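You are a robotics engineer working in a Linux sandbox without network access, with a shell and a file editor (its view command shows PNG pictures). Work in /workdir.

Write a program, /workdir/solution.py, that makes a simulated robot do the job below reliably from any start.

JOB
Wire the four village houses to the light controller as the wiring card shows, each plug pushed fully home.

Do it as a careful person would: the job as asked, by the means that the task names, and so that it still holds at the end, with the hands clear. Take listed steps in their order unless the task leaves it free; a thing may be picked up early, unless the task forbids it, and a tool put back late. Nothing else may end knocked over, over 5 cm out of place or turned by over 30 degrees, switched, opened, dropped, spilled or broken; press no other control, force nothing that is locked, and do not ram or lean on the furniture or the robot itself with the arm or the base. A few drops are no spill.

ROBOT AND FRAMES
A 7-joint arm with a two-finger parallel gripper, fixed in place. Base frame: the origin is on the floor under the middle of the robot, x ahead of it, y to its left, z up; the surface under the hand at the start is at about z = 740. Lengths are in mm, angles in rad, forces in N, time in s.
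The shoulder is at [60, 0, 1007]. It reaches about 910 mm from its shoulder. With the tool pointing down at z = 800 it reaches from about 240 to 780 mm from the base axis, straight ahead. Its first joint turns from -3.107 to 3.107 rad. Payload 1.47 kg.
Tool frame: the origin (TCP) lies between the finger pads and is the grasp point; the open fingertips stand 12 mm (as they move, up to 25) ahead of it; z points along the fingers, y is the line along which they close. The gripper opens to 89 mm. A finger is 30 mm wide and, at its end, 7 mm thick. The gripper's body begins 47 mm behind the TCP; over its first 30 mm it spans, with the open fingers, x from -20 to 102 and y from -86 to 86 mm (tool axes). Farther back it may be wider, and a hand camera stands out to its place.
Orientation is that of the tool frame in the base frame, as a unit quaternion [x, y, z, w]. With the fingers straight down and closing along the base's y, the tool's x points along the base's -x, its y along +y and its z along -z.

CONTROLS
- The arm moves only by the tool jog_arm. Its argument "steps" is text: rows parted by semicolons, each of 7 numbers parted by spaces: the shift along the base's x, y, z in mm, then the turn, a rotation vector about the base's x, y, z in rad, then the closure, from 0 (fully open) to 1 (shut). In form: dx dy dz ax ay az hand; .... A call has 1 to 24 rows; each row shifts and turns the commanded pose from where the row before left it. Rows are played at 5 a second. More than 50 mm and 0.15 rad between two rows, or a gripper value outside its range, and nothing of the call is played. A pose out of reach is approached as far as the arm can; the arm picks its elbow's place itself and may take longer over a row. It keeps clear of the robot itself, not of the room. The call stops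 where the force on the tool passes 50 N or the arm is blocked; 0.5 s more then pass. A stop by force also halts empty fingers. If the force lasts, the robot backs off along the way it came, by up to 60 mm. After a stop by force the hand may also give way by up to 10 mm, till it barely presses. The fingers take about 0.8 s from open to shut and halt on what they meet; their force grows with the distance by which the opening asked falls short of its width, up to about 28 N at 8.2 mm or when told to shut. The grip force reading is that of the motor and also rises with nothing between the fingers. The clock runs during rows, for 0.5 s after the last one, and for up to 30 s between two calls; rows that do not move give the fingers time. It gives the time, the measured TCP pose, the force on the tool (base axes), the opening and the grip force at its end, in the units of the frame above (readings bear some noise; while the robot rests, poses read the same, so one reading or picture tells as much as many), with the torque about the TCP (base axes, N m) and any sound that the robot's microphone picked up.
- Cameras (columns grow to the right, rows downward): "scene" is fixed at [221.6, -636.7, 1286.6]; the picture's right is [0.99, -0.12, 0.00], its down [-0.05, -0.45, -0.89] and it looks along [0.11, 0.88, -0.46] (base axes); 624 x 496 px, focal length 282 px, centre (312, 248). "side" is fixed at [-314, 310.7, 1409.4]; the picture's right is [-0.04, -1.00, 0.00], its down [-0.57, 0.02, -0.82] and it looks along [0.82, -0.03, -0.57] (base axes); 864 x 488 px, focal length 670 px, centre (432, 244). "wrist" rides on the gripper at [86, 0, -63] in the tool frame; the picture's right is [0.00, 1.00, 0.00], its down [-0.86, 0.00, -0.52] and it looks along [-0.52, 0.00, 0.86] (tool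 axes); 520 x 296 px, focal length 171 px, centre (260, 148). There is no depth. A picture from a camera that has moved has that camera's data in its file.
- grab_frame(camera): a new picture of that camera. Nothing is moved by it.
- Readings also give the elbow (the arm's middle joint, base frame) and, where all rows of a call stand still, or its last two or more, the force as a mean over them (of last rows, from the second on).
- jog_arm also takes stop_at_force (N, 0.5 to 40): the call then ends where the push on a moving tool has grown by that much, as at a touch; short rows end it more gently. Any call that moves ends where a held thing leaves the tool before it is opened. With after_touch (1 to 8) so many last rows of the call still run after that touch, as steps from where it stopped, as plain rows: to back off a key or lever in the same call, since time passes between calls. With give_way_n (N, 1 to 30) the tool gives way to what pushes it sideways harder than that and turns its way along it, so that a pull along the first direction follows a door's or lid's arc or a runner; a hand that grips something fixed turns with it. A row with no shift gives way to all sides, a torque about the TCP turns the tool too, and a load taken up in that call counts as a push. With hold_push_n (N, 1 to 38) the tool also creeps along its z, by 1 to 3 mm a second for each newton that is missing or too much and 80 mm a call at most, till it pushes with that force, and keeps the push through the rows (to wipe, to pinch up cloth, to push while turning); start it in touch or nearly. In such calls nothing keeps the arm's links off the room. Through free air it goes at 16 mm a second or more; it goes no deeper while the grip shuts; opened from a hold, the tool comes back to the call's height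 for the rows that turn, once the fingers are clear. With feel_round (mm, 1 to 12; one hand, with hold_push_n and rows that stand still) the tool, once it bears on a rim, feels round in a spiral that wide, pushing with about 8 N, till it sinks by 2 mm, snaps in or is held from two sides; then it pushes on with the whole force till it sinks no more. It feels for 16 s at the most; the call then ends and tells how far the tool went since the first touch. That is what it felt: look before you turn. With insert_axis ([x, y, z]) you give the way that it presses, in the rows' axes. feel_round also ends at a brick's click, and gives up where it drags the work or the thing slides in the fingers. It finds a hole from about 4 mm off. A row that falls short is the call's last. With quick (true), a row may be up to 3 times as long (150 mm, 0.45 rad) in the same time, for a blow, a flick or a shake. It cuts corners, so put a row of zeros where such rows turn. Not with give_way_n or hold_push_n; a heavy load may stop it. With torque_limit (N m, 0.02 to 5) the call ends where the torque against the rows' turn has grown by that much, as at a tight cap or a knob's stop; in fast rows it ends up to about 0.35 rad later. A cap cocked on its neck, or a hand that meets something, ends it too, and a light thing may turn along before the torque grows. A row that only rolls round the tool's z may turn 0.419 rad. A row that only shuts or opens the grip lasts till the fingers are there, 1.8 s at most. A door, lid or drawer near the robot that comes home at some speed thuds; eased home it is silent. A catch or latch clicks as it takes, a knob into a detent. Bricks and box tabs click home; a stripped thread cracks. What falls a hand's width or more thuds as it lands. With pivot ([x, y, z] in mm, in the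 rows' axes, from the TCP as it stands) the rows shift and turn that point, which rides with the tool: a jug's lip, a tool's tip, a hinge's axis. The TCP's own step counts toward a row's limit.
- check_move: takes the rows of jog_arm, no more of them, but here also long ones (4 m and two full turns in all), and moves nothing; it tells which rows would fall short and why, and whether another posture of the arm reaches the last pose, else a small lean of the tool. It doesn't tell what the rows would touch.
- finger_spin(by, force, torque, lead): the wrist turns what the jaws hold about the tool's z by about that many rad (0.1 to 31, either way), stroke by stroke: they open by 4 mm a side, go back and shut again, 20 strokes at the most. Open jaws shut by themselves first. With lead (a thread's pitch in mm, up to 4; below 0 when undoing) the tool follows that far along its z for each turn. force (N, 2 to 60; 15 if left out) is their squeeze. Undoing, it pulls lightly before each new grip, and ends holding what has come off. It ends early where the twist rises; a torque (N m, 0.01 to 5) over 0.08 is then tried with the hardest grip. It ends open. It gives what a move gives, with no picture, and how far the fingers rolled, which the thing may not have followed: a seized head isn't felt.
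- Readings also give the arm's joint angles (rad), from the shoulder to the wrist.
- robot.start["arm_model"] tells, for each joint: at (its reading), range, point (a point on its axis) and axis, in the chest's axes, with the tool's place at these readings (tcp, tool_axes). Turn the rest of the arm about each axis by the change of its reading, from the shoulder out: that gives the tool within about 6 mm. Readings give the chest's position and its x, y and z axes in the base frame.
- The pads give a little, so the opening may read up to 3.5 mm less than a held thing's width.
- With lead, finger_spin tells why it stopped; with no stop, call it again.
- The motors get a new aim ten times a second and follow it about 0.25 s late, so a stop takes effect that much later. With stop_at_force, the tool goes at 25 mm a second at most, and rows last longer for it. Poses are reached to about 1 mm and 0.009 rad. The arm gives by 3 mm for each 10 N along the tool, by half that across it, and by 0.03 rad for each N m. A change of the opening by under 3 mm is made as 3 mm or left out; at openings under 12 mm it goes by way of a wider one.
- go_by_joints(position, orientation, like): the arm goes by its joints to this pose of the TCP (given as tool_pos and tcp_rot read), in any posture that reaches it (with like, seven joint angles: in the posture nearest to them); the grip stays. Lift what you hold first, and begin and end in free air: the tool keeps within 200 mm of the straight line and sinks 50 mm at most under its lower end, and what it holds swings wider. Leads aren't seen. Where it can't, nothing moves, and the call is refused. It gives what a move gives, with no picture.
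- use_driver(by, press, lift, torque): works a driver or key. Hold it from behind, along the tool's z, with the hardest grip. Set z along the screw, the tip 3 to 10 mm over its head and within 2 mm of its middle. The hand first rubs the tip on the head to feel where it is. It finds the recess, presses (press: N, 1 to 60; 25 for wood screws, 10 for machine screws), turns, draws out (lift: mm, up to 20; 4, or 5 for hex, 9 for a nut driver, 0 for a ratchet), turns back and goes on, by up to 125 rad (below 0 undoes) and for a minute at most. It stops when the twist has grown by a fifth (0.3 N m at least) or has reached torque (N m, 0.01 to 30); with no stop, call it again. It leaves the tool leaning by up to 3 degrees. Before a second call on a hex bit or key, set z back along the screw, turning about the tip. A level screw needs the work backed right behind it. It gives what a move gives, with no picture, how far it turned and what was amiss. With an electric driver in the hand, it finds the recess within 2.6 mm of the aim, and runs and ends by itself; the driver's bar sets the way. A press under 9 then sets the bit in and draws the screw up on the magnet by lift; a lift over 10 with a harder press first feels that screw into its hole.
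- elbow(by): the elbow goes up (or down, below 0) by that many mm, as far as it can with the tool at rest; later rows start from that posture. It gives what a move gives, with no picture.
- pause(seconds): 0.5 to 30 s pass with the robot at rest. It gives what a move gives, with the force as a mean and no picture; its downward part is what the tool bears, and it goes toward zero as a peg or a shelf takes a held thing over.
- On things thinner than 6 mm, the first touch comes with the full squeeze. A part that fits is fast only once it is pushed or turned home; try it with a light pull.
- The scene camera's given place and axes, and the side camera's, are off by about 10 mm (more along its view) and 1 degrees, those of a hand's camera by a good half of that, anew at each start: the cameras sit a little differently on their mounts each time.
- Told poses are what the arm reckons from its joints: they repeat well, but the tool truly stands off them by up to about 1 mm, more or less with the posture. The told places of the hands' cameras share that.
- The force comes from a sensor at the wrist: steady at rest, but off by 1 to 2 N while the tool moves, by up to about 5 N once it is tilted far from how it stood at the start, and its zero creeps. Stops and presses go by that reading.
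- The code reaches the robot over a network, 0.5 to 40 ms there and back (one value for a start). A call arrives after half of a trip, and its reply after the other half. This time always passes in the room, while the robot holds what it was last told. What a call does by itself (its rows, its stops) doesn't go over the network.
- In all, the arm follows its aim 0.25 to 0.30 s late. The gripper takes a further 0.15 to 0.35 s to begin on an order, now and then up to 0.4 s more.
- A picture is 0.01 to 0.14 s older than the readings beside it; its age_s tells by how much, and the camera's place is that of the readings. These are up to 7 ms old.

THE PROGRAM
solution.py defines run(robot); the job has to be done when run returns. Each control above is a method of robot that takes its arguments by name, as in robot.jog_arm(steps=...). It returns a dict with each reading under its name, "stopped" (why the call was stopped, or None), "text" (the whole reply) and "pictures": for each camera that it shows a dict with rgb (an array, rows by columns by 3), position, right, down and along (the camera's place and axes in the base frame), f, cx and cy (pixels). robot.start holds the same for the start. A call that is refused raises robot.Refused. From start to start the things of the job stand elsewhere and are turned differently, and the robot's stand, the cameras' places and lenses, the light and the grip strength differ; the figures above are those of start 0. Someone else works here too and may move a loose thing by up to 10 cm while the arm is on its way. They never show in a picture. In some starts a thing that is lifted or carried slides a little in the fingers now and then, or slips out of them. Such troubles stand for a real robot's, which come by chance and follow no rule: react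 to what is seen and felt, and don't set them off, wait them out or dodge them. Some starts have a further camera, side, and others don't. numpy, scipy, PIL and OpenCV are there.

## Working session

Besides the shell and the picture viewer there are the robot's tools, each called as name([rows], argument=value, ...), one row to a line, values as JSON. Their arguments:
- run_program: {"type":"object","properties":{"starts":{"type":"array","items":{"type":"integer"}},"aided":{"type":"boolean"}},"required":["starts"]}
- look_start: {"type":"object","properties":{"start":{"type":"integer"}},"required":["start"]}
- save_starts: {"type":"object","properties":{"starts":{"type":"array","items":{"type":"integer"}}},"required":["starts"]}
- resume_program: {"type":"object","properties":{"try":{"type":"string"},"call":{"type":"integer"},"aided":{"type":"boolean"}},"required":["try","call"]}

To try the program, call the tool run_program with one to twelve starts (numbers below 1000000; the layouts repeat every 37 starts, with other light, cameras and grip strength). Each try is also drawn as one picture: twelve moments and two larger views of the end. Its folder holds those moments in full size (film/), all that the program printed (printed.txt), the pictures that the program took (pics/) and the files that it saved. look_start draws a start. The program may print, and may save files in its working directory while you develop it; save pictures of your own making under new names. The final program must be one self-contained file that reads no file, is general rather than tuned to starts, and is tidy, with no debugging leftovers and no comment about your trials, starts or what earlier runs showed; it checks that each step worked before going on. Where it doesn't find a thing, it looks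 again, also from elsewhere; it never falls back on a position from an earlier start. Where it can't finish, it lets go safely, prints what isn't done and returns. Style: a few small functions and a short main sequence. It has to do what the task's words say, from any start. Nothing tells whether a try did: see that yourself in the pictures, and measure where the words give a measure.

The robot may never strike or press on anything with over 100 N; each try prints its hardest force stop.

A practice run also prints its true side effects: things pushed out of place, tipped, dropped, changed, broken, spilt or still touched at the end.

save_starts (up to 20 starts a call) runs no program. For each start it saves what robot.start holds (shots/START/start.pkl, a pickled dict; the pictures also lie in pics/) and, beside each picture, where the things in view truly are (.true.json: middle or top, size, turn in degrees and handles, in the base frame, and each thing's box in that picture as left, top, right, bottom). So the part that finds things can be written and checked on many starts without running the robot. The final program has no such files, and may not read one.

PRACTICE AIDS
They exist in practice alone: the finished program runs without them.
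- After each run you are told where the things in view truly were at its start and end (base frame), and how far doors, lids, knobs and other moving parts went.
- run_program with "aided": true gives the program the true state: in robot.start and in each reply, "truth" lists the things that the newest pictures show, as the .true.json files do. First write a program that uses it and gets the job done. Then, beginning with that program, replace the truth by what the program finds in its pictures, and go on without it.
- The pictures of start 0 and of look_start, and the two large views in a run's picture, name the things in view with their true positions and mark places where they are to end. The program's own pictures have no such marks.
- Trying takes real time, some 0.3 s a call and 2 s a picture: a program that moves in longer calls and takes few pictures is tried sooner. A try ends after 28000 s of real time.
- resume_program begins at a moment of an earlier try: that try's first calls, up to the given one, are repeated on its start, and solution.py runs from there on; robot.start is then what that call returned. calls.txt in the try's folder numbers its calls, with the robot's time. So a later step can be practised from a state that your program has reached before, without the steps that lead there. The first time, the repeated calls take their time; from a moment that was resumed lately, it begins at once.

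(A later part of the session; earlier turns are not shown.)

```bash
cd /workdir && ls -la . dev tmp runs && cat solution.py && cat dev/rec.py && cat dev/p1_head.py dev/p2_arm.py
```

```text
.:
total 36
drwxr-xr-x  8 agent agent 4096 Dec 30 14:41 .
drwxr-xr-x 22 root  root  4096 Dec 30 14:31 ..
drwxr-xr-x  3 agent agent 4096 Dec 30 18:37 dev
drwxr-xr-x  2 agent agent 4096 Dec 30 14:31 pics
drwxr-xr-x  8 agent agent 4096 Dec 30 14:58 runs
drwxr-xr-x 39 agent agent 4096 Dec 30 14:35 shots
-rw-r--r--  1 agent agent  154 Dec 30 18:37 solution.py
drwxr-xr-x  3 agent agent 4096 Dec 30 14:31 start0
drwxr-xr-x  2 agent agent 4096 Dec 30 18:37 tmp

dev:
total 68
drwxr-xr-x 3 agent agent  4096 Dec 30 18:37 .
drwxr-xr-x 8 agent agent  4096 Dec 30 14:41 ..
drwxr-xr-x 2 agent agent  4096 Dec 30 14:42 __pycache__
-rw-r--r-- 1 agent agent 19747 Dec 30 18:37 core.py
-rw-r--r-- 1 agent agent  3428 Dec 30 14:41 lab.py
-rw-r--r-- 1 agent agent  2465 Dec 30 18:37 p1_head.py
-rw-r--r-- 1 agent agent  8015 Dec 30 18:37 p2_arm.py
-rw-r--r-- 1 agent agent  8303 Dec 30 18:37 p3_eye.py
-rw-r--r-- 1 agent agent   964 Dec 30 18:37 p9_data.py
-rw-r--r-- 1 agent agent   965 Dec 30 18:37 rec.py

runs:
total 32
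drwxr-xr-x 8 agent agent 4096 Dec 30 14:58 .
drwxr-xr-x 8 agent agent 4096 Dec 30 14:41 ..
drwxr-xr-x 4 agent agent 4096 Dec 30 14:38 003_start0
drwxr-xr-x 4 agent agent 4096 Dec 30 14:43 004_start0
drwxr-xr-x 4 agent agent 4096 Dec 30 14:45 005_start0
drwxr-xr-x 4 agent agent 4096 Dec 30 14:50 006_start0
drwxr-xr-x 4 agent agent 4096 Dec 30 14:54 007_start0
drwxr-xr-x 4 agent agent 4096 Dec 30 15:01 008_start0

tmp:
total 44144
drwxr-xr-x 2 agent agent    4096 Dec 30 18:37 .
drwxr-xr-x 8 agent agent    4096 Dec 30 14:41 ..
-rw-r--r-- 1 agent agent  665577 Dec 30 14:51 a.png
-rw-r--r-- 1 agent agent 2821398 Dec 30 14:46 b.png
-rw-r--r-- 1 agent agent    3782 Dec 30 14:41 ba0.py
-rw-r--r-- 1 agent agent    2906 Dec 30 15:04 find.py
-rw-r--r-- 1 agent agent    3012 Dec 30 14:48 geo.py
-rw-r--r-- 1 agent agent     588 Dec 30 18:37 iktest.py
-rw-r--r-- 1 agent agent    1844 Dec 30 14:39 kin.py
-rw-r--r-- 1 agent agent     672 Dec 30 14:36 mont.py
-rw-r--r-- 1 agent agent     465 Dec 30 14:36 mont2.py
-rw-r--r-- 1 agent agent     603 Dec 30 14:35 ov.py
-rw-r--r-- 1 agent agent    1614 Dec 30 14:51 plug.py
-rw-r--r-- 1 agent agent    2194 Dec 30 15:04 rows.pkl
-rw-r--r-- 1 agent agent     678 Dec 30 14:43 show.py
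-rw-r--r-- 1 agent agent 4227902 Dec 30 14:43 side.png
-rw-r--r-- 1 agent agent 4220205 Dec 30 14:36 side_0.png
-rw-r--r-- 1 agent agent 4346326 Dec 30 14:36 side_12.png
-rw-r--r-- 1 agent agent 4391230 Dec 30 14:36 side_18.png
-rw-r--r-- 1 agent agent 4135372 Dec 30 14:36 side_24.png
-rw-r--r-- 1 agent agent 4294050 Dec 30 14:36 side_30.png
-rw-r--r-- 1 agent agent  684825 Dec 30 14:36 side_36.png
-rw-r--r-- 1 agent agent 4207347 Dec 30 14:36 side_6.png
-rw-r--r-- 1 agent agent 4746160 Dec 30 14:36 sideb_12.png
-rw-r--r-- 1 agent agent 4222496 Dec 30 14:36 sideb_25.png
-rw-r--r-- 1 agent agent 2153391 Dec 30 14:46 wrist.png
-rw-r--r-- 1 agent agent     300 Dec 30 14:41 x0.pkl
import sys; sys.path.insert(0,'/workdir/dev')
from rec import Rec
import core
def run(robot):
    r=Rec(robot)
    try: core.run(r)
    finally: r.save()
"""Development wrapper: records calls and the truth, and hides the truth from the program."""
import pickle, time, traceback
class Rec:
    def __init__(s,robot):
        s._r=robot; s.Refused=robot.Refused; s.log=[]; s.truths=[]; s.truth=robot.start.get('truth')
        s.start={k:v for k,v in robot.start.items() if k!='truth'}; s.t0=time.time()
    def __getattr__(s,name):
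        f=getattr(s._r,name)
        def call(**kw):
            try: r=f(**kw)
            except s.Refused as e:
                s.log.append((name,kw,str(e))); raise
            if 'truth' in r:
                s.truth=r['truth']
                if name=='grab_frame': s.truths.append(r['truth'])
            s.log.append((name,kw,{k:v for k,v in r.items() if k!='pictures'}))
            return {k:v for k,v in r.items() if k!='truth'}
        return call
    def save(s):
        pickle.dump(s.log,open('calls.pkl','wb')); print('real s',round(time.time()-s.t0),'calls',len(s.log))
"""Wire the village houses to the light controller as the wiring card shows.

Places are in the row's frame (mm): its origin is on the table under the middle of the controller's
face, u runs along the row to the right, n into the row (the leads lie at n < 0), h is up.
A heading is the direction in the (u, n) plane in which a held plug's pin points.
"""
from collections import namedtuple
from itertools import permutations

import cv2
import numpy as np
from scipy.optimize import least_squares
from scipy.spatial.transform import Rotation

U, N, UP = np.eye(3)
TABLE_Z = 740.0

# The village
HOUSES = {"barn": -278.0, "church": -163.0, "school": 163.0, "mill": 278.0}
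OUTLETS = {1: -69.0, 2: -23.0, 3: 23.0, 4: 69.0}
SOCKETS = sorted([*HOUSES.values(), *OUTLETS.values()])
SOCKET_H = 40.5
ROW_BOXES = [((-336, 0, 0), (336, 140, 68)), ((-336, 28, 0), (-105, 140, 157)), ((105, 28, 0), (336, 140, 157)),
             ((-180, 28, 0), (-146, 65, 226)), ((-320, 130, 0), (320, 400, 360))]

# The leads
COLOURS = ("blue", "red", "white", "green")
PLUG_H = 6.4         # height of a lying plug's axis
PIN_TIP = 23.0       # from the plug's middle to the tip of its pin
SEATED = -15.0       # n of the middle of a plug that is home

# The hand
LEAN = 0.09          # leans the hand's body away from the roofs
GRIP_BACK = 7.5      # the pads' middle holds a plug this far behind its middle
PAD_Z = 19.5         # a held plug's axis lies this far ahead of the TCP
TIPS_Z = 24.5
LANE_N, LANE_H = -135.0, 105.0   # from here outward and upward the hand can turn freely
FULL_OPENING = 88.9


class Stuck(Exception):
    """A step did not work out; the hand has to be freed and the table looked at again."""


def unit(angle):
    return np.array([np.cos(angle), np.sin(angle), 0.0])


def wrap(angle):
    return (angle + np.pi) % (2 * np.pi) - np.pi


def turn(rotvec):
    return cv2.Rodrigues(np.asarray(rotvec, float))[0]


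def turn_between(a, b):
    return Rotation.from_matrix(b @ a.T).as_rotvec()


def attitude(heading, lean=0.0):
    """Tool axes with the fingers down, the camera behind the heading and the tips leaning ahead."""
    z = unit(heading) * np.sin(lean) - UP * np.cos(lean)
    x = -unit(heading) * np.cos(lean) - UP * np.sin(lean)
    return np.c_[x, np.cross(z, x), z]


def row_frame(pose):
    """Origin and axes of the row's frame in the base frame, from its x, y and yaw."""
    return np.array([pose[0], pose[1], TABLE_Z]), turn(UP * pose[2])


# ---------------------------------------------------------------- moving the arm

class Kinematics:
    """The arm's model. The last joint ends just where the pin points away from the robot,
    so postures are chosen here: the elbow swings aside as far as that joint needs."""

    def __init__(self, start):
        model, chest = start["arm_model"], np.array(start["chest position"])
        self.zero, self.limits = np.array(model["at"]), np.array(model["range"])
        self.points, self.axes = np.array(model["point"]) + chest, np.array(model["axis"])
        self.tcp, self.tool = np.array(model["tcp"]) + chest, np.array(model["tool_axes"]).T

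    def forward(self, q):
        """TCP, tool axes and Jacobian at these joint angles."""
        rot, shift, points, axes = np.eye(3), np.zeros(3), [], []
        for point, axis, angle in zip(self.points, self.axes, q - self.zero):
            points.append(rot @ point + shift)
            axes.append(rot @ axis)
            rot = rot @ turn(axis * angle)
            shift = points[-1] - rot @ point
        tcp = rot @ self.tcp + shift
        return tcp, rot @ self.tool, np.c_[np.cross(axes, tcp - points), 300 * np.array(axes)].T

    def solve(self, p, rot, seed, near=False):
        """Joint angles for a pose and their cost; with near, the posture nearest to the seed."""
        rest, weight = (seed, np.full(7, 0.3)) if near else (np.zeros(7), np.array([0, 0, 0.3, 0, 0.3, 0, 0]))
        q, (low, high) = np.array(seed, float), self.limits.T
        for _ in range(40):
            tcp, tool, jacobian = self.forward(q)
            miss = np.r_[p - tcp, 300 * turn_between(tool, rot)]
            over = np.clip(q, low + 0.45, high - 0.45) - q
            stiff = (0.0 if near else 2.5) * (over != 0)
            wanted = np.r_[miss, weight * (rest - q), stiff * over]
            step = np.linalg.lstsq(np.r_[jacobian, np.diag(weight), np.diag(stiff), 0.2 * np.eye(7)],
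                                   np.r_[wanted, np.zeros(7)], rcond=None)[0]
            if np.abs(step).max() < 2e-4:
                break
            q = np.clip(q + step * min(1.0, 0.3 / np.abs(step).max()), low + 0.09, high - 0.09)
        return q, (wanted @ wanted if np.linalg.norm(miss) < 1.0 else np.inf)

    def postures(self, p, rot):
        """(cost, joint angles) of the postures that reach a pose: one for each way round of the last joint."""
        azimuth = np.arctan2(*(p - self.points[0])[1::-1])
        last = wrap(azimuth - np.arctan2(rot[1, 0], rot[0, 0]))
        found = []
        for angle in (last, last - 2 * np.pi * np.sign(last)):
            if abs(angle) < 3.8:
                swing = -np.sign(angle) * np.clip(1.5 * (abs(angle) - 2.6), 0, 1.2)
                q, cost = self.solve(p, rot, [azimuth - swing, 0.6, swing, 1.9, -swing, 0.8, np.clip(angle, -2.7, 2.7)])
                if cost < np.inf:
                    found.append((cost, q))
        return found


class Arm:
    """Moves the tool to poses given in the row's frame and keeps the newest readings."""

    def __init__(self, robot):
        self.robot, self.model, self.reply = robot, Kinematics(robot.start), robot.start
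        self.origin, self.axes = row_frame([0, 0, 0])
        self.aim, self.opening = self.base_pose(), FULL_OPENING

    def base_pose(self):
        return np.array(self.reply["tool_pos"]), Rotation.from_quat(self.reply["tcp_rot"]).as_matrix()

    def to_base(self, p, rot):
        return self.origin + self.axes @ p, self.axes @ rot

    p = property(lambda self: (self.base_pose()[0] - self.origin) @ self.axes)
    rot = property(lambda self: self.axes.T @ self.base_pose()[1])
    target = property(lambda self: (self.aim[0] - self.origin) @ self.axes)
    target_rot = property(lambda self: self.axes.T @ self.aim[1])
    force = property(lambda self: np.array(self.reply["ft_force"]) @ self.axes)
    joints = property(lambda self: np.array(self.reply["joint angles"]))
    width = property(lambda self: self.reply["grip_width"])

    def rows(self, shift, twist, count, **options):
        row = " ".join(f"{v:.4f}" for v in [*shift, *twist, 1 - self.opening / FULL_OPENING])
        self.reply = self.robot.jog_arm(steps=";".join([row] * count), **options)

    def grip(self, opening):
        self.opening = opening
        self.rows(np.zeros(3), np.zeros(3), 3)

    def line(self, p, rot=None, step=35.0, **options):
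        """Goes straight to a pose. Returns False if the move was stopped or fell short."""
        goal = self.to_base(np.asarray(p, float), self.target_rot if rot is None else rot)
        shift, twist = goal[0] - self.aim[0], turn_between(self.aim[1], goal[1])
        count = int(max(np.linalg.norm(shift) / step, np.linalg.norm(twist) / 0.12)) + 1
        for done in range(0, count, 24):
            self.rows(shift / count, twist / count, min(24, count - done), **options)
            if self.reply["stopped"] or "out of reach" in self.reply["text"]:
                self.aim = self.base_pose()
                return False
        self.aim = goal
        return True

    def move(self, p, rot=None, **options):
        if not self.line(p, rot, **options):
            raise Stuck("a move was stopped: %s" % (self.reply["stopped"] or "out of reach"))

    def settle(self, p, rot=None, within=0.5):
        """Goes to a pose in free air and corrects what the readings show to be off."""
        rot = self.target_rot if rot is None else rot
        self.move(p, rot)
        for _ in range(3):
            if np.linalg.norm(self.p - p) < within and np.linalg.norm(turn_between(self.rot, rot)) < 0.012:
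                break
            self.aim = self.base_pose()
            self.move(p, rot)

    def posture(self, p, rot, last=None, stiff=0.1):
        """The best posture for a pose, with the last joint near the given angle; None if out of reach."""
        last = self.joints[6] if last is None else last
        found = self.model.postures(*self.to_base(np.asarray(p, float), rot))
        return min(found, key=lambda f: f[0] + stiff * abs(f[1][6] - last))[1] if found else None

    def swing(self, q, bow=25.0):
        """Goes to a posture by the joints, in stages that bow little from the straight line."""
        start = self.joints
        (p0, _, _), (p1, rot1, _), (middle, rot, _) = (self.model.forward(x) for x in (start, q, (start + q) / 2))
        if np.linalg.norm(middle - (p0 + p1) / 2) > bow:
            half, cost = self.model.solve((p0 + p1) / 2, rot, (start + q) / 2, near=True)
            if cost < np.inf:
                self.swing(half, 1.2 * bow)
                return self.swing(q, 1.2 * bow)
        try:
            self.reply = self.robot.go_by_joints(position=p1.tolist(), like=q.tolist(),
                                                 orientation=Rotation.from_matrix(rot1).as_quat().tolist())
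        except self.robot.Refused as why:
            raise Stuck(f"a move was refused: {why}")
        self.aim = self.base_pose() if self.reply["stopped"] else (p1, rot1)
        if self.reply["stopped"]:
            raise Stuck(f"a move was stopped: {self.reply['stopped']}")

    def to_lane(self):
        """Rises, then draws back from the row."""
        if self.target[2] < LANE_H - 1:
            self.move(np.r_[self.target[:2], LANE_H])
        if self.target[1] > LANE_N + 1:
            self.line(lane(self.target))

    def travel(self, p, rot, last=None, stiff=0.1):
        """Takes the empty hand to a pose above the leads, turning only where it is clear of the row."""
        q = self.posture(p, rot, last, stiff)
        if q is None:
            raise Stuck("a pose is out of reach")
        self.to_lane()
        gate, cost = self.model.solve(*self.to_base(lane(p), rot), q)
        self.swing(gate if cost < np.inf else q)
        if np.linalg.norm(lane(p) - p) > 1:
            self.move(np.r_[p[:2], max(p[2], LANE_H)], rot)
            self.move(p, rot)


def lane(p):
    return np.array([p[0], min(p[1], LANE_N), max(p[2], LANE_H)])
```

```bash
cd /workdir && cat dev/p3_eye.py dev/p9_data.py && cat tmp/mont.py
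```

```text
# ---------------------------------------------------------------- the hand camera and the row

View = namedtuple("View", "rgb position axes f centre")
CLEAR_ROWS = 166     # the picture's rows above the fingertips


class Eye:
    """The hand camera. Its mounting error (6 numbers) and the row's pose (3) are fitted together."""

    def __init__(self, arm):
        self.arm, self.fit, self.sightings = arm, np.zeros(9), []
        p, rot = arm.base_pose()
        self.mount = rot.T @ (arm.robot.start["pictures"]["wrist"]["position"] - p)

    def look(self):
        picture = self.arm.robot.grab_frame(camera="wrist")["pictures"]["wrist"]
        p, rot = self.arm.base_pose()
        return View(picture["rgb"], p + rot @ self.mount, np.c_[picture["right"], picture["down"], picture["along"]],
                    picture["f"], np.array([picture["cx"], picture["cy"]]) - 0.5)

    def camera(self, view, fit=None):
        """The camera's place and axes in the row's frame."""
        fit = self.fit if fit is None else fit
        origin, axes = row_frame(fit[6:])
        return (view.position + view.axes @ fit[:3] - origin) @ axes, axes.T @ view.axes @ turn(fit[3:6])

    def project(self, view, points, fit=None):
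        position, axes = self.camera(view, fit)
        rays = (points - position) @ axes
        return rays[..., :2] / np.maximum(rays[..., 2:], 1.0) * view.f + view.centre

    def sample(self, view, points):
        """The picture's colours at a grid of points (black outside of it)."""
        pixels = self.project(view, points).astype(np.float32)
        return cv2.remap(view.rgb, pixels, None, cv2.INTER_CUBIC).astype(np.float32)

    def find_socket(self, view, u, window):
        """Where a socket's middle shows on the row's face, or None: a pale ring on the controller, else a hole."""
        ring, cell = u in OUTLETS.values(), 0.5
        half = 11.5 if ring else 7.0
        span = np.arange(-half, half + cell, cell)
        radius = np.hypot(*np.meshgrid(span, span))
        pattern = cv2.GaussianBlur(((radius > 3.3) & (radius < (9.3 if ring else 99))).astype(np.float32), (0, 0), 1.6)
        span = np.arange(-half - window, half + window + cell, cell)
        points = np.array([u, 0, SOCKET_H]) + span[None, :, None] * U + span[:, None, None] * UP
        pixels = self.project(view, points[[0, 0, -1, -1], [0, -1, 0, -1]])
        size = np.sqrt(cv2.contourArea(cv2.convexHull(pixels.astype(np.float32)))) / (span[-1] - span[0])
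        if (pixels < 0).any() or (pixels > 2 * view.centre).any() or size < 0.36:
            return None
        match = cv2.matchTemplate(self.sample(view, points).mean(2), pattern, cv2.TM_CCOEFF_NORMED)
        i, j = np.unravel_index(match.argmax(), match.shape)
        if match[i, j] < (0.85 if ring else 0.75) or min(i, j) == 0 or max(i, j) == len(match) - 1:
            return None
        shift = np.array([j + peak(match[i, j - 1:j + 2]), 0, i + peak(match[i - 1:i + 2, j])]) * cell
        return np.array([u - window, 0, SOCKET_H - window]) + shift

    def calibrate(self, view, window):
        """Adds the sockets that a view shows to the fit. Returns their number."""
        seen = [(u, self.find_socket(view, u, window)) for u in SOCKETS]
        seen = [(u, point) for u, point in seen if point is not None]
        if len(seen) < 3:
            return 0
        self.sightings.append((view, np.array([[u, 0, SOCKET_H] for u, _ in seen]),
                               self.project(view, np.array([point for _, point in seen]))))

        def misfit(fit):
            errors = [(self.project(v, points, fit) - pixels).ravel() for v, points, pixels in self.sightings]
            return np.concatenate(errors + [fit[:3] / 20, fit[3:6] / 0.04])

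        self.fit = least_squares(misfit, self.fit, loss="soft_l1", f_scale=0.4, x_scale=[1] * 3 + [0.003] * 3 + [1, 1, 0.003]).x
        self.arm.origin, self.arm.axes = row_frame(self.fit[6:])
        return len(seen)


def peak(three):
    """Offset of a parabola's top from the middle of three values."""
    return (three[0] - three[2]) / (2 * (three[0] - 2 * three[1] + three[2]) - 1e-9)


def lattice(us, ns, hs):
    return np.array([(u, n, h) for u in us for n in ns for h in hs], float)


def gable(u):
    return np.r_[lattice([u - 32, u + 32], [40], [72, 108]), lattice([u - 12, u + 12], [40], [120])]


ROW_LOOKS = [("red", gable(HOUSES["barn"])), ("yellow", gable(HOUSES["school"])), ("blue", gable(HOUSES["mill"])),
             ("dark", lattice(range(-92, 93, 46), [0], [10, 56])), ("dark", lattice(range(-92, 93, 46), [6, 60], [66])),
             ("pale", lattice([-320, -240, -200, -120], [0], [12, 52])),
             ("pale", lattice([320, 240, 200, 120], [0], [12, 52])), ("table", lattice(range(-300, 301, 120), [-8], [0]))]


def paint_classes(rgb):
    image = cv2.GaussianBlur(rgb.astype(np.float32), (0, 0), 0.8) + 1
    (r, g, b), value = image.transpose(2, 0, 1), image.max(2)
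    tint = 1 - image.min(2) / value
    return {"red": (g < 0.5 * r) & (b < 0.5 * r), "blue": b > 1.4 * r, "yellow": (b < 0.35 * r) & (g > 0.58 * r),
            "dark": (value < 95) & (tint < 0.35), "pale": (value > 95) & (tint < 0.24),
            "table": (tint > 0.24) & (tint < 0.52) & (r > g) & (g > b) & (g > 0.72 * r)}


def spot_row(view):
    """The row's x, y and yaw that best explain a view's colours, and the share that they explain."""
    classes = {name: np.pad(mask, 1) for name, mask in paint_classes(view.rgb).items()}

    def score(poses):
        cos, sin, total = np.cos(poses[:, 2:]), np.sin(poses[:, 2:]), 0
        for name, points in ROW_LOOKS:
            u, n, h = points.T
            world = np.stack(np.broadcast_arrays(poses[:, :1] + cos * u - sin * n, poses[:, 1:2] + sin * u + cos * n,
                                                 TABLE_Z + h), -1)
            rays = (world - view.position) @ view.axes
            pixels = (rays[..., :2] / np.maximum(rays[..., 2:], 1) * view.f + view.centre + 1.5).astype(int)
            pixels = pixels.clip(0, np.array(classes[name].shape[::-1]) - 1)
            total = total + classes[name][pixels[..., 1], pixels[..., 0]].mean(1)
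        return total / len(ROW_LOOKS)

    ahead = np.arctan2(view.axes[1, 2], view.axes[0, 2])
    distance, azimuth, skew = (x.ravel() for x in np.meshgrid(
        np.arange(420, 880, 16), ahead + np.arange(-1.1, 1.1, 0.025), np.arange(-0.8, 0.81, 0.07)))
    poses = np.c_[distance * np.cos(azimuth), distance * np.sin(azimuth), azimuth + skew - np.pi / 2]
    scores, dice = score(poses), np.random.default_rng(0)
    for spread in (1.0, 0.5, 0.25):
        best = poses[np.argsort(-scores)[:60]]
        poses = (best[:, None] + dice.normal(size=(60, 60, 3)) * spread * np.array([10, 10, 0.04])).reshape(-1, 3)
        scores = score(poses)
    return poses[np.argsort(-scores)[:30]].mean(0), scores.max()


def find_row(arm, eye):
    """Looks round from high up until the row is in view, then measures it and the camera from near by."""
    start = np.arctan2(arm.p[1], arm.p[0])
    for offset in (0.0, 0.7, -0.7, 1.3, -1.3):
        arm.origin, arm.axes = row_frame([0, 0, 0])
        heading = np.clip(start + offset, -1.6, 1.9)
        side = np.sign(arm.joints[6])
        q = arm.posture(390 * unit(heading - 0.45 * side) + 320 * UP, attitude(heading, 0.15))
        if q is None:
            continue
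        arm.swing(q, bow=60)
        pose, share = spot_row(eye.look())
        if share > 0.55 and measure_row(arm, eye, pose):
            return
    raise Stuck("the row of houses was not found")


def measure_row(arm, eye, pose):
    eye.fit, eye.sightings = np.r_[np.zeros(6), pose], []
    arm.origin, arm.axes = row_frame(pose)
    side = np.sign(arm.joints[6])
    q = arm.posture([40 * side, -190, 270], attitude(np.pi / 2 + 0.35 * side, 0.3))
    if q is None:
        return False
    arm.swing(q, bow=60)
    view = eye.look()
    eye.fit[6:], share = spot_row(view)
    if share < 0.6 or not eye.calibrate(view, 14):
        return False
    views = 0
    for u, h, skew in ((0, 150, 0.3), (130, 110, 0.9), (-130, 110, -0.9), (0, 110, -0.3)):
        arm.travel(np.array([u * side, LANE_N, h]), attitude(np.pi / 2 + skew * side, 0.1))
        views += eye.calibrate(eye.look(), 9) > 0
    return views >= 3


def view_from(arm, eye, camera, lean=-0.3):
    heading = np.pi if arm.joints[6] > 0 else 0.0
    rot = attitude(heading, lean)
    p = np.asarray(camera, float) - rot @ eye.mount
    arm.travel(p, rot)
    return eye.look()

def run(robot):
    arm = Arm(robot); eye = Eye(arm)
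    find_row(arm, eye)
    print('fit', np.round(eye.fit * [1,1,1,1e3,1e3,1e3,1,1,57.296], 2))
    for v, pts, px in eye.sightings:
        print(len(pts), np.round((eye.project(v, pts) - px).T, 1).tolist())
    views = [view_from(arm, eye, [u, -150, 270]) for u in (-250, 0, 250)]
    views += [view_from(arm, eye, [u, n, 195]) for u, n in ((120, -70), (120, -230), (-110, -230), (-110, -70))]
    arm.travel(np.array([0, -135, 280.]), attitude(np.pi / 2, 0.9))
    card = eye.look()
    import pickle
    pickle.dump(dict(fit=eye.fit, views=[tuple(v) for v in views], card=tuple(card), sight=[(tuple(v),a,b) for v,a,b in eye.sightings], truth=robot.truths), open('data.pkl', 'wb'))
import pickle, json, numpy as np, cv2, glob
def mont(ims, cols):
    h=max(i.shape[0] for i in ims); w=max(i.shape[1] for i in ims)
    rows=(len(ims)+cols-1)//cols
    M=np.zeros((rows*h,cols*w,3),np.uint8)
    for k,i in enumerate(ims):
        M[(k//cols)*h:(k//cols)*h+i.shape[0],(k%cols)*w:(k%cols)*w+i.shape[1]]=i
    return M
if __name__=='__main__':
  for g in range(0,37,6):
    ims=[]
    for s in range(g,min(g+6,37)):
        d=pickle.load(open(f'shots/{s}/start.pkl','rb'))
        im=d['pictures']['side']['rgb'][:,:,::-1].copy()
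        cv2.putText(im,str(s),(5,25),0,1,(255,0,255),2)
        ims.append(im)
    cv2.imwrite(f'tmp/side_{g}.png',mont(ims,2))
```

run_program(starts=[0,3,12], aided=true)

```text
start 0: the program ran to its end; ended at 40 s after 39 calls; force stops 0; side effects: none; picture: runs/009_start0/film.png
truly, at the start (base frame, mm): white lead middle [332.0, 421.0, 742.0]; white plug middle [427.0, 300.0, 746.0], turned 46.0 degrees; white plug middle [457.0, 333.0, 746.0], turned 46.0 degrees; green lead middle [553.0, 145.0, 742.0]; green plug middle [401.0, 156.0, 746.0], turned 78.0 degrees; green plug middle [410.0, 199.0, 746.0], turned 78.0 degrees; red lead middle [252.0, 569.0, 742.0]; red plug middle [374.0, 475.0, 746.0], turned 49.0 degrees; red plug middle [377.0, 490.0, 746.0], turned 57.0 degrees; blue lead middle [643.0, 189.0, 743.0]; blue plug middle [498.0, 228.0, 746.0], turned 71.0 degrees; blue plug middle [512.0, 270.0, 746.0], turned 71.0 degrees
truly, at the end (base frame, mm): white lead middle [332.0, 421.0, 742.0]; white plug middle [427.0, 300.0, 746.0], turned 46.0 degrees; white plug middle [457.0, 333.0, 746.0], turned 46.0 degrees; green lead middle [553.0, 145.0, 742.0]; green plug middle [401.0, 156.0, 746.0], turned 78.0 degrees; green plug middle [410.0, 199.0, 746.0], turned 78.0 degrees; red lead middle [252.0, 569.0, 742.0]; red plug middle [374.0, 475.0, 746.0], turned 49.0 degrees; red plug middle [377.0, 490.0, 746.0], turned 57.0 degrees; blue lead middle [643.0, 189.0, 743.0]; blue plug middle [498.0, 228.0, 746.0], turned 71.0 degrees; blue plug middle [512.0, 270.0, 746.0], turned 71.0 degrees; wiring card middle [679.0, 567.0, 917.0], turned -42.0 degrees
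fit [  2.35  -1.67  -8.7    2.57   3.48  -5.18 508.9  396.39 -44.93]
4 [[0.1, 0.0, 0.1, 0.1], [-0.0, -0.1, -0.1, -0.1]]
5 [[-0.4, -0.1, -0.0, -0.0, -0.1], [-0.4, -0.3, -0.3, -0.2, 0.0]]
6 [[0.1, -0.0, 0.0, -0.0, -0.0, -0.1], [0.3, 0.2, 0.1, 0.1, 0.1, 0.3]]
6 [[-0.1, -0.1, -0.0, -0.0, -0.1, -0.2], [0.0, -0.1, -0.0, -0.0, -0.0, -0.1]]
5 [[-0.1, 0.1, 0.2, 0.2, 0.3], [0.1, 0.1, 0.1, 0.1, 0.1]]
real s 32 calls 39

start 3: the program crashed; ended at 51 s after 47 calls; force stops 0; side effects: none; picture: runs/009_start3/film.png
truly, at the start (base frame, mm): white lead middle [352.0, 107.0, 742.0]; white plug middle [271.0, -23.0, 746.0], turned -24.0 degrees; white plug middle [311.0, -40.0, 746.0], turned -24.0 degrees; green lead middle [384.0, -478.0, 744.0]; green plug middle [297.0, -356.0, 746.0], turned 13.0 degrees; green plug middle [338.0, -332.0, 746.0], turned 33.0 degrees; red lead middle [441.0, 19.0, 742.0]; red plug middle [370.0, -107.0, 746.0], turned -36.0 degrees; red plug middle [406.0, -133.0, 746.0], turned -36.0 degrees; blue lead middle [423.0, -441.0, 743.0]; blue plug middle [436.0, -289.0, 746.0], turned -12.0 degrees; blue plug middle [479.0, -299.0, 746.0], turned -12.0 degrees
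truly, at the end (base frame, mm): white lead middle [352.0, 107.0, 742.0]; white plug middle [271.0, -23.0, 746.0], turned -24.0 degrees; white plug middle [311.0, -40.0, 746.0], turned -24.0 degrees; green lead middle [384.0, -478.0, 744.0]; green plug middle [297.0, -356.0, 746.0], turned 13.0 degrees; green plug middle [338.0, -332.0, 746.0], turned 33.0 degrees; red lead middle [441.0, 19.0, 742.0]; red plug middle [370.0, -107.0, 746.0], turned -36.0 degrees; red plug middle [406.0, -133.0, 746.0], turned -36.0 degrees; blue lead middle [423.0, -441.0, 743.0]; blue plug middle [436.0, -289.0, 746.0], turned -12.0 degrees; blue plug middle [479.0, -299.0, 746.0], turned -12.0 degrees; wiring card middle [792.0, -116.0, 917.0], turned -90.0 degrees
fit [-2.5800e+00  5.9000e-01 -9.8100e+00  3.1000e-01  1.0850e+01 -1.4060e+01
  5.4019e+02 -1.8048e+02 -8.9840e+01]
4 [[-0.1, 0.1, 0.1, 0.1], [-0.0, -0.1, -0.2, -0.3]]
5 [[-0.4, 0.0, 0.1, 0.2, 0.3], [-0.4, -0.5, -0.5, -0.5, -0.3]]
6 [[-0.2, -0.0, 0.0, 0.0, 0.0, 0.0], [0.5, 0.2, 0.2, 0.1, 0.1, 0.2]]
6 [[-0.2, -0.0, -0.0, -0.0, -0.0, -0.0], [0.2, 0.1, 0.1, 0.0, 0.0, -0.1]]
4 [[0.0, 0.1, 0.1, -0.1], [0.2, 0.2, 0.1, 0.1]]
real s 41 calls 47
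Traceback (most recent call last):
  File "/workdir/dev/core.py", line 200, in swing
    self.reply = self.robot.go_by_joints(position=p1.tolist(), like=q.tolist(),
                 ~~~~~~~~~~~~~~~~~~~~~~~^^^^^^^^^^^^^^^^^^^^^^^^^^^^^^^^^^^^^^^
  File "/workdir/dev/rec.py", line 10, in call
    try: r=f(**kw)
           ~^^^^^^
Refused: it found no way there; nothing moved

During handling of the above exception, another exception occurred:

Traceback (most recent call last):
  File "solution.py", line 6, in run
    try: core.run(r)
         ~~~~~~~~^^^
  File "/workdir/dev/core.py", line 413, in run
    arm.travel(np.array([0, -135, 280.]), attitude(np.pi / 2, 0.9))
    ~~~~~~~~~~^^^^^^^^^^^^^^^^^^^^^^^^^^^^^^^^^^^^^^^^^^^^^^^^^^^^^
  File "/workdir/dev/core.py", line 222, in travel
    self.swing(gate if cost < np.inf else q)
    ~~~~~~~~~~^^^^^^^^^^^^^^^^^^^^^^^^^^^^^^
  File "/workdir/dev/core.py", line 198, in swing
    return self.swing(q, 1.2 * bow)
           ~~~~~~~~~~^^^^^^^^^^^^^^
  File "/workdir/dev/core.py", line 203, in swing
    raise Stuck(f"a move was refused: {why}")
core.Stuck: a move was refused: it found no way there; nothing moved

start 12: the program crashed; ended at 39 s after 36 calls; force stops 0; side effects: none; picture: runs/009_start12/film.png
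truly, at the start (base frame, mm): white lead middle [88.0, 426.0, 742.0]; white plug middle [193.0, 315.0, 746.0], turned 52.0 degrees; white plug middle [220.0, 350.0, 746.0], turned 52.0 degrees; green lead middle [439.0, 58.0, 741.0]; green plug middle [386.0, 201.0, 746.0], turned 12.0 degrees; green plug middle [429.0, 210.0, 746.0], turned 12.0 degrees; red lead middle [226.0, 550.0, 742.0]; red plug middle [313.0, 424.0, 746.0], turned 43.0 degrees; red plug middle [345.0, 454.0, 746.0], turned 43.0 degrees; blue lead middle [635.0, 195.0, 742.0]; blue plug middle [502.0, 241.0, 746.0], turned 81.0 degrees; blue plug middle [508.0, 285.0, 746.0], turned 81.0 degrees
truly, at the end (base frame, mm): white lead middle [88.0, 426.0, 742.0]; white plug middle [193.0, 315.0, 746.0], turned 52.0 degrees; white plug middle [220.0, 350.0, 746.0], turned 52.0 degrees; green lead middle [439.0, 58.0, 741.0]; green plug middle [386.0, 201.0, 746.0], turned 12.0 degrees; green plug middle [429.0, 210.0, 746.0], turned 12.0 degrees; red lead middle [226.0, 550.0, 742.0]; red plug middle [313.0, 424.0, 746.0], turned 43.0 degrees; red plug middle [345.0, 454.0, 746.0], turned 43.0 degrees; blue lead middle [635.0, 195.0, 742.0]; blue plug middle [502.0, 241.0, 746.0], turned 81.0 degrees; blue plug middle [508.0, 285.0, 746.0], turned 81.0 degrees; wiring card middle [617.0, 634.0, 917.0], turned -39.0 degrees
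fit [ 4.8800e+00  1.0200e+00  9.7500e+00 -4.3000e-01  6.0000e-02 -2.6000e+00
  4.7229e+02  4.3204e+02 -4.5200e+01]
5 [[0.2, 0.0, -0.0, 0.0, -0.0], [-0.1, 0.1, 0.0, 0.1, 0.0]]
6 [[-0.1, 0.4, -0.1, -0.1, -0.1, -0.1], [-0.2, 0.0, -0.2, -0.1, -0.1, 0.0]]
6 [[0.3, -0.0, -0.1, -0.1, -0.1, -0.2], [-0.2, 0.1, 0.3, 0.4, 0.4, 0.9]]
6 [[-0.2, -0.1, -0.1, -0.0, -0.0, 0.1], [-0.4, -0.3, -0.3, -0.2, -0.2, 0.1]]
5 [[-0.1, -0.1, 0.1, 0.1, 0.3], [-0.0, 0.0, 0.1, 0.1, 0.3]]
real s 31 calls 36
Traceback (most recent call last):
  File "/workdir/dev/core.py", line 200, in swing
    self.reply = self.robot.go_by_joints(position=p1.tolist(), like=q.tolist(),
                 ~~~~~~~~~~~~~~~~~~~~~~~^^^^^^^^^^^^^^^^^^^^^^^^^^^^^^^^^^^^^^^
  File "/workdir/dev/rec.py", line 10, in call
    try: r=f(**kw)
           ~^^^^^^
Refused: it found no way there; nothing moved

During handling of the above exception, another exception occurred:

Traceback (most recent call last):
  File "solution.py", line 6, in run
    try: core.run(r)
         ~~~~~~~~^^^
  File "/workdir/dev/core.py", line 413, in run
    arm.travel(np.array([0, -135, 280.]), attitude(np.pi / 2, 0.9))
    ~~~~~~~~~~^^^^^^^^^^^^^^^^^^^^^^^^^^^^^^^^^^^^^^^^^^^^^^^^^^^^^
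  File "/workdir/dev/core.py", line 222, in travel
    self.swing(gate if cost < np.inf else q)
    ~~~~~~~~~~^^^^^^^^^^^^^^^^^^^^^^^^^^^^^^
  File "/workdir/dev/core.py", line 198, in swing
    return self.swing(q, 1.2 * bow)
           ~~~~~~~~~~^^^^^^^^^^^^^^
  File "/workdir/dev/core.py", line 197, in swing
    self.swing(half, 1.2 * bow)
    ~~~~~~~~~~^^^^^^^^^^^^^^^^^
  File "/workdir/dev/core.py", line 203, in swing
    raise Stuck(f"a move was refused: {why}")
core.Stuck: a move was refused: it found no way there; nothing moved
```

```bash
cd /workdir && cat > tmp/calls.py <<'E'
import pickle,sys,numpy as np
np.set_printoptions(precision=2,suppress=True,linewidth=200)
L=pickle.load(open(f'runs/{sys.argv[1]}/calls.pkl','rb'))
a=int(sys.argv[2]) if len(sys.argv)>2 else 0; b=int(sys.argv[3]) if len(sys.argv)>3 else len(L)
for i,(n,kw,r) in list(enumerate(L))[a:b]:
    if isinstance(r,str): print(i+1,n,'REFUSED',{k:np.round(v,2).tolist() for k,v in kw.items() if k!='steps'},r); continue
    if n=='grab_frame': print(i+1,n); continue
    s=''
    if 'like' in kw: s='like-q %.2f'%np.abs(np.array(kw['like'])-r['joint angles']).max()
    if 'steps' in kw: s='%dx[%s] %s'%(kw['steps'].count(';')+1,' '.join('%.2f'%float(x) for x in kw['steps'].split(';')[0].split()),{k:v for k,v in kw.items() if k!='steps'})
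    print(i+1,n,'t',r.get('t'),np.array(r['tool_pos']),np.array(r['joint angles']),'F',r['ft_force'],'w',r['grip_width'],s,r['stopped'] or '')
E
python3 tmp/calls.py 009_start3; python3 tmp/calls.py 009_start12 26
```

```text
1 go_by_joints t 1.6 [ 265.4  285.7 1060. ] [ 0.95 -0.54  0.04  2.3  -0.07  1.25 -2.5 ] F [-0.2, 0.1, -0.3] w 88.9 like-q 0.01 
2 grab_frame
3 go_by_joints t 4.2 [  20.1  389.4 1059.8] [ 1.66 -0.4   0.06  2.2  -0.07  1.22 -2.49] F [0.3, -0.3, -0.3] w 88.9 like-q 0.03 
4 grab_frame
5 go_by_joints t 6.8 [ 203.2  218.7 1059.9] [ 0.98 -0.87  0.06  2.49 -0.04  1.4  -2.49] F [0.2, 0.0, -0.3] w 88.9 like-q 0.02 
6 go_by_joints t 8.5 [ 387.1   46.9 1059.9] [ 0.18 -0.62  0.01  2.36 -0.07  1.27 -2.61] F [-0.4, 0.2, -0.5] w 88.9 like-q 0.01 
7 grab_frame
8 go_by_joints t 10.9 [ 368.3  -46.7 1034.5] [-1.01 -0.02  1.06  1.9  -0.24  1.93 -2.95] F [0.0, -0.3, 0.0] w 88.9 like-q 0.12 
9 go_by_joints t 12.5 [ 359.1  -94.1 1022.2] [-1.72  0.61  1.87  1.95 -0.49  1.99 -2.73] F [0.0, -0.3, 0.0] w 88.9 like-q 0.06 
10 go_by_joints t 14.1 [ 349.8 -140.4 1009.8] [-2.45  1.24  2.39  2.58 -0.89  1.44 -2.47] F [-0.1, -0.1, -0.2] w 88.9 like-q 0.02 
11 grab_frame
12 go_by_joints t 15.8 [ 412.3 -183.1  890. ] [-2.21  0.86  1.85  2.44 -0.95  1.11 -2.61] F [0.0, -0.1, -0.1] w 88.9 like-q 0.03 
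13 grab_frame
14 jog_arm t 16.6 [ 405.8 -181.9  890.1] [-2.24  0.87  1.87  2.46 -0.95  1.11 -2.61] F [-0.1, 0.0, -0.1] w 88.9 1x[-6.38 0.06 0.00 -0.00 0.00 -0.00 0.00] {} 
15 go_by_joints t 17.9 [ 405.8 -149.2  880.2] [-1.76  0.53  1.54  2.19 -0.57  1.35 -2.7 ] F [0.0, 0.0, -0.1] w 88.9 like-q 0.02 
16 go_by_joints t 19.3 [ 406.2 -116.2  870.3] [-1.2   0.17  0.99  2.19 -0.29  1.28 -2.71] F [-0.3, -0.4, -0.2] w 88.9 like-q 0.05 
17 go_by_joints t 21.4 [406.8 -50.8 850.2] [-0.14 -0.25  0.03  2.69 -0.11  0.63 -2.26] F [-0.2, -0.2, 0.0] w 88.9 like-q 0.02 
18 grab_frame
19 go_by_joints t 26.2 [ 405.6 -305.9  850.5] [-0.7   0.14 -0.07  2.23  0.15  0.79  1.38] F [-0.2, -0.2, -0.2] w 88.9 like-q 0.09 
20 grab_frame
21 go_by_joints t 28.8 [ 405.7 -181.4  849.9] [-0.55 -0.12  0.04  2.56  0.13  0.63  2.23] F [-0.1, -0.1, -0.1] w 88.9 like-q 0.06 
22 grab_frame
23 go_by_joints t 30.2 [397.8 -24.2 887.5] [-0.07 -0.3   0.04  2.58 -0.08  0.9   2.18] F [0.0, -0.2, -0.1] w 88.9 like-q 0.02 
24 go_by_joints t 31.6 [389.1 132.8 923.8] [ 0.45 -0.22  0.09  2.4  -0.27  1.13  2.23] F [0.0, 0.3, 0.0] w 88.9 like-q 0.03 
25 grab_frame
26 go_by_joints t 33.2 [ 389.2 -117.7  923.5] [-0.35 -0.41  0.15  2.6  -0.3   0.9   1.55] F [-0.3, -0.2, -0.1] w 88.9 like-q 0.01 
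27 grab_frame
28 go_by_joints t 34.4 [ 389.8 -243.4  923.7] [-0.56 -0.24  0.02  2.48 -0.33  0.78  1.24] F [-0.5, 0.4, -0.2] w 88.9 like-q 0.02 
29 go_by_joints t 35.5 [ 389.5 -367.6  923.9] [-0.66  0.   -0.12  2.24 -0.32  0.72  1.02] F [-0.4, 0.3, -0.1] w 88.9 like-q 0.11 
30 grab_frame
31 go_by_joints t 36.8 [ 405.4 -237.2  848.9] [-0.53 -0.05  0.01  2.52 -0.5   0.57  1.46] F [0.1, -0.1, -0.1] w 88.9 like-q 0.03 
32 jog_arm t 37.8 [ 470.1 -237.6  848.2] [-0.48  0.12  0.04  2.31 -0.47  0.64  1.5 ] F [-0.1, 0.2, -0.2] w 88.9 2x[32.15 0.09 -0.00 -0.00 0.00 -0.00 0.00] {} 
33 jog_arm t 38.5 [ 469.7 -237.6  848.5] [-0.48  0.12  0.04  2.31 -0.48  0.63  1.5 ] F [-0.2, 0.3, -0.1] w 88.9 1x[0.00 0.00 0.00 0.00 0.00 0.00 0.00] {} 
34 grab_frame
35 jog_arm t 39.5 [ 405.5 -237.1  849.2] [-0.52 -0.05 -0.    2.52 -0.49  0.57  1.45] F [0.0, 0.0, 0.0] w 88.9 2x[-32.15 -0.09 0.00 0.00 0.00 0.00 0.00] {} 
36 go_by_joints t 40.8 [ 309.4 -237.6  848.7] [-0.67 -0.32 -0.02  2.81 -0.5   0.52  1.3 ] F [-0.1, 0.2, -0.3] w 88.9 like-q 0.00 
37 grab_frame
38 go_by_joints t 42.3 [ 309.5 -122.4  848.3] [-0.03 -0.56 -0.3   2.93 -0.65  0.78  1.77] F [0.2, 0.1, -0.1] w 88.9 like-q 0.02 
39 go_by_joints t 43.8 [309.3  -8.  848.9] [ 0.65 -0.62 -0.5   2.9  -0.69  1.02  2.25] F [-0.3, -0.1, 0.1] w 88.9 like-q 0.07 
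40 grab_frame
41 go_by_joints t 45.5 [405.3  -7.3 848.6] [ 0.02 -0.19  0.1   2.62 -0.4   0.78  1.99] F [-0.3, 0.0, -0.1] w 88.9 like-q 0.00 
42 jog_arm t 47.2 [468.3  -6.2 848.6] [ 0.01  0.01  0.1   2.41 -0.42  0.8   1.99] F [0.0, 0.1, -0.3] w 88.9 2x[32.15 0.09 -0.00 -0.00 -0.00 0.00 0.00] {} 
43 jog_arm t 48.0 [468.4  -6.1 848.7] [ 0.01  0.01  0.1   2.41 -0.42  0.8   1.99] F [0.0, 0.1, 0.1] w 88.9 1x[0.00 0.00 0.00 0.00 0.00 0.00 0.00] {} 
44 grab_frame
45 jog_arm t 49.1 [404.2  -6.6 848.8] [ 0.02 -0.19  0.1   2.63 -0.4   0.78  1.99] F [0.2, 0.0, -0.2] w 88.9 2x[-32.15 -0.09 0.00 0.00 0.00 0.00 0.00] {} 
46 go_by_joints t 50.8 [404.3 -93.7 935.1] [-0.33 -0.53 -0.03  2.71  0.28  0.74  1.8 ] F [0.2, -0.4, -0.2] w 88.9 like-q 0.01 
47 go_by_joints REFUSED {'position': [405.19, -180.85, 1020.0], 'like': [-0.56, -0.74, -0.06, 2.81, 1.03, 0.52, 1.74], 'orientation': [-0.0, 0.9, 0.0, 0.43]} it found no way there; nothing moved
27 go_by_joints t 32.1 [187.  394.4 849. ] [ 1.32  0.11  0.06  2.26 -0.31  0.96  2.37] F [0.0, -0.4, -0.1] w 88.8 like-q 0.09 
28 grab_frame
29 go_by_joints t 33.5 [253.8 461.1 848.4] [ 1.35  0.35 -0.08  1.94 -0.28  1.02  2.23] F [0.1, -0.4, 0.0] w 88.8 like-q 0.02 
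30 jog_arm t 34.4 [300.6 507.2 848.4] [ 1.3   0.53 -0.09  1.67 -0.25  1.09  2.14] F [0.2, 0.0, 0.1] w 88.8 2x[23.27 23.11 -0.00 -0.00 -0.00 0.00 0.00] {} 
31 jog_arm t 35.2 [300.7 507.3 848.3] [ 1.3   0.53 -0.09  1.67 -0.25  1.09  2.14] F [0.2, -0.1, 0.0] w 88.8 1x[0.00 0.00 0.00 0.00 0.00 0.00 0.00] {} 
32 grab_frame
33 jog_arm t 36.2 [253.9 460.6 849.1] [ 1.35  0.34 -0.08  1.95 -0.28  1.01  2.23] F [-0.3, 0.0, -0.4] w 88.8 2x[-23.27 -23.11 0.00 0.00 0.00 0.00 0.00] {} 
34 go_by_joints t 37.7 [284.5 429.9 891.5] [ 1.62  0.57 -0.59  1.57  0.12  1.53  2.43] F [0.0, -0.3, -0.3] w 88.8 like-q 0.03 
35 go_by_joints t 39.2 [315.  399.1 935. ] [ 1.86  0.76 -1.18  1.53  0.48  1.73  2.49] F [-0.2, 0.0, 0.0] w 88.8 like-q 0.03 
36 go_by_joints REFUSED {'position': [346.08, 368.03, 977.74], 'like': [2.22, 0.98, -1.83, 1.93, 0.95, 1.61, 2.33], 'orientation': [-0.49, 0.87, 0.01, -0.01]} it found no way there; nothing moved
```

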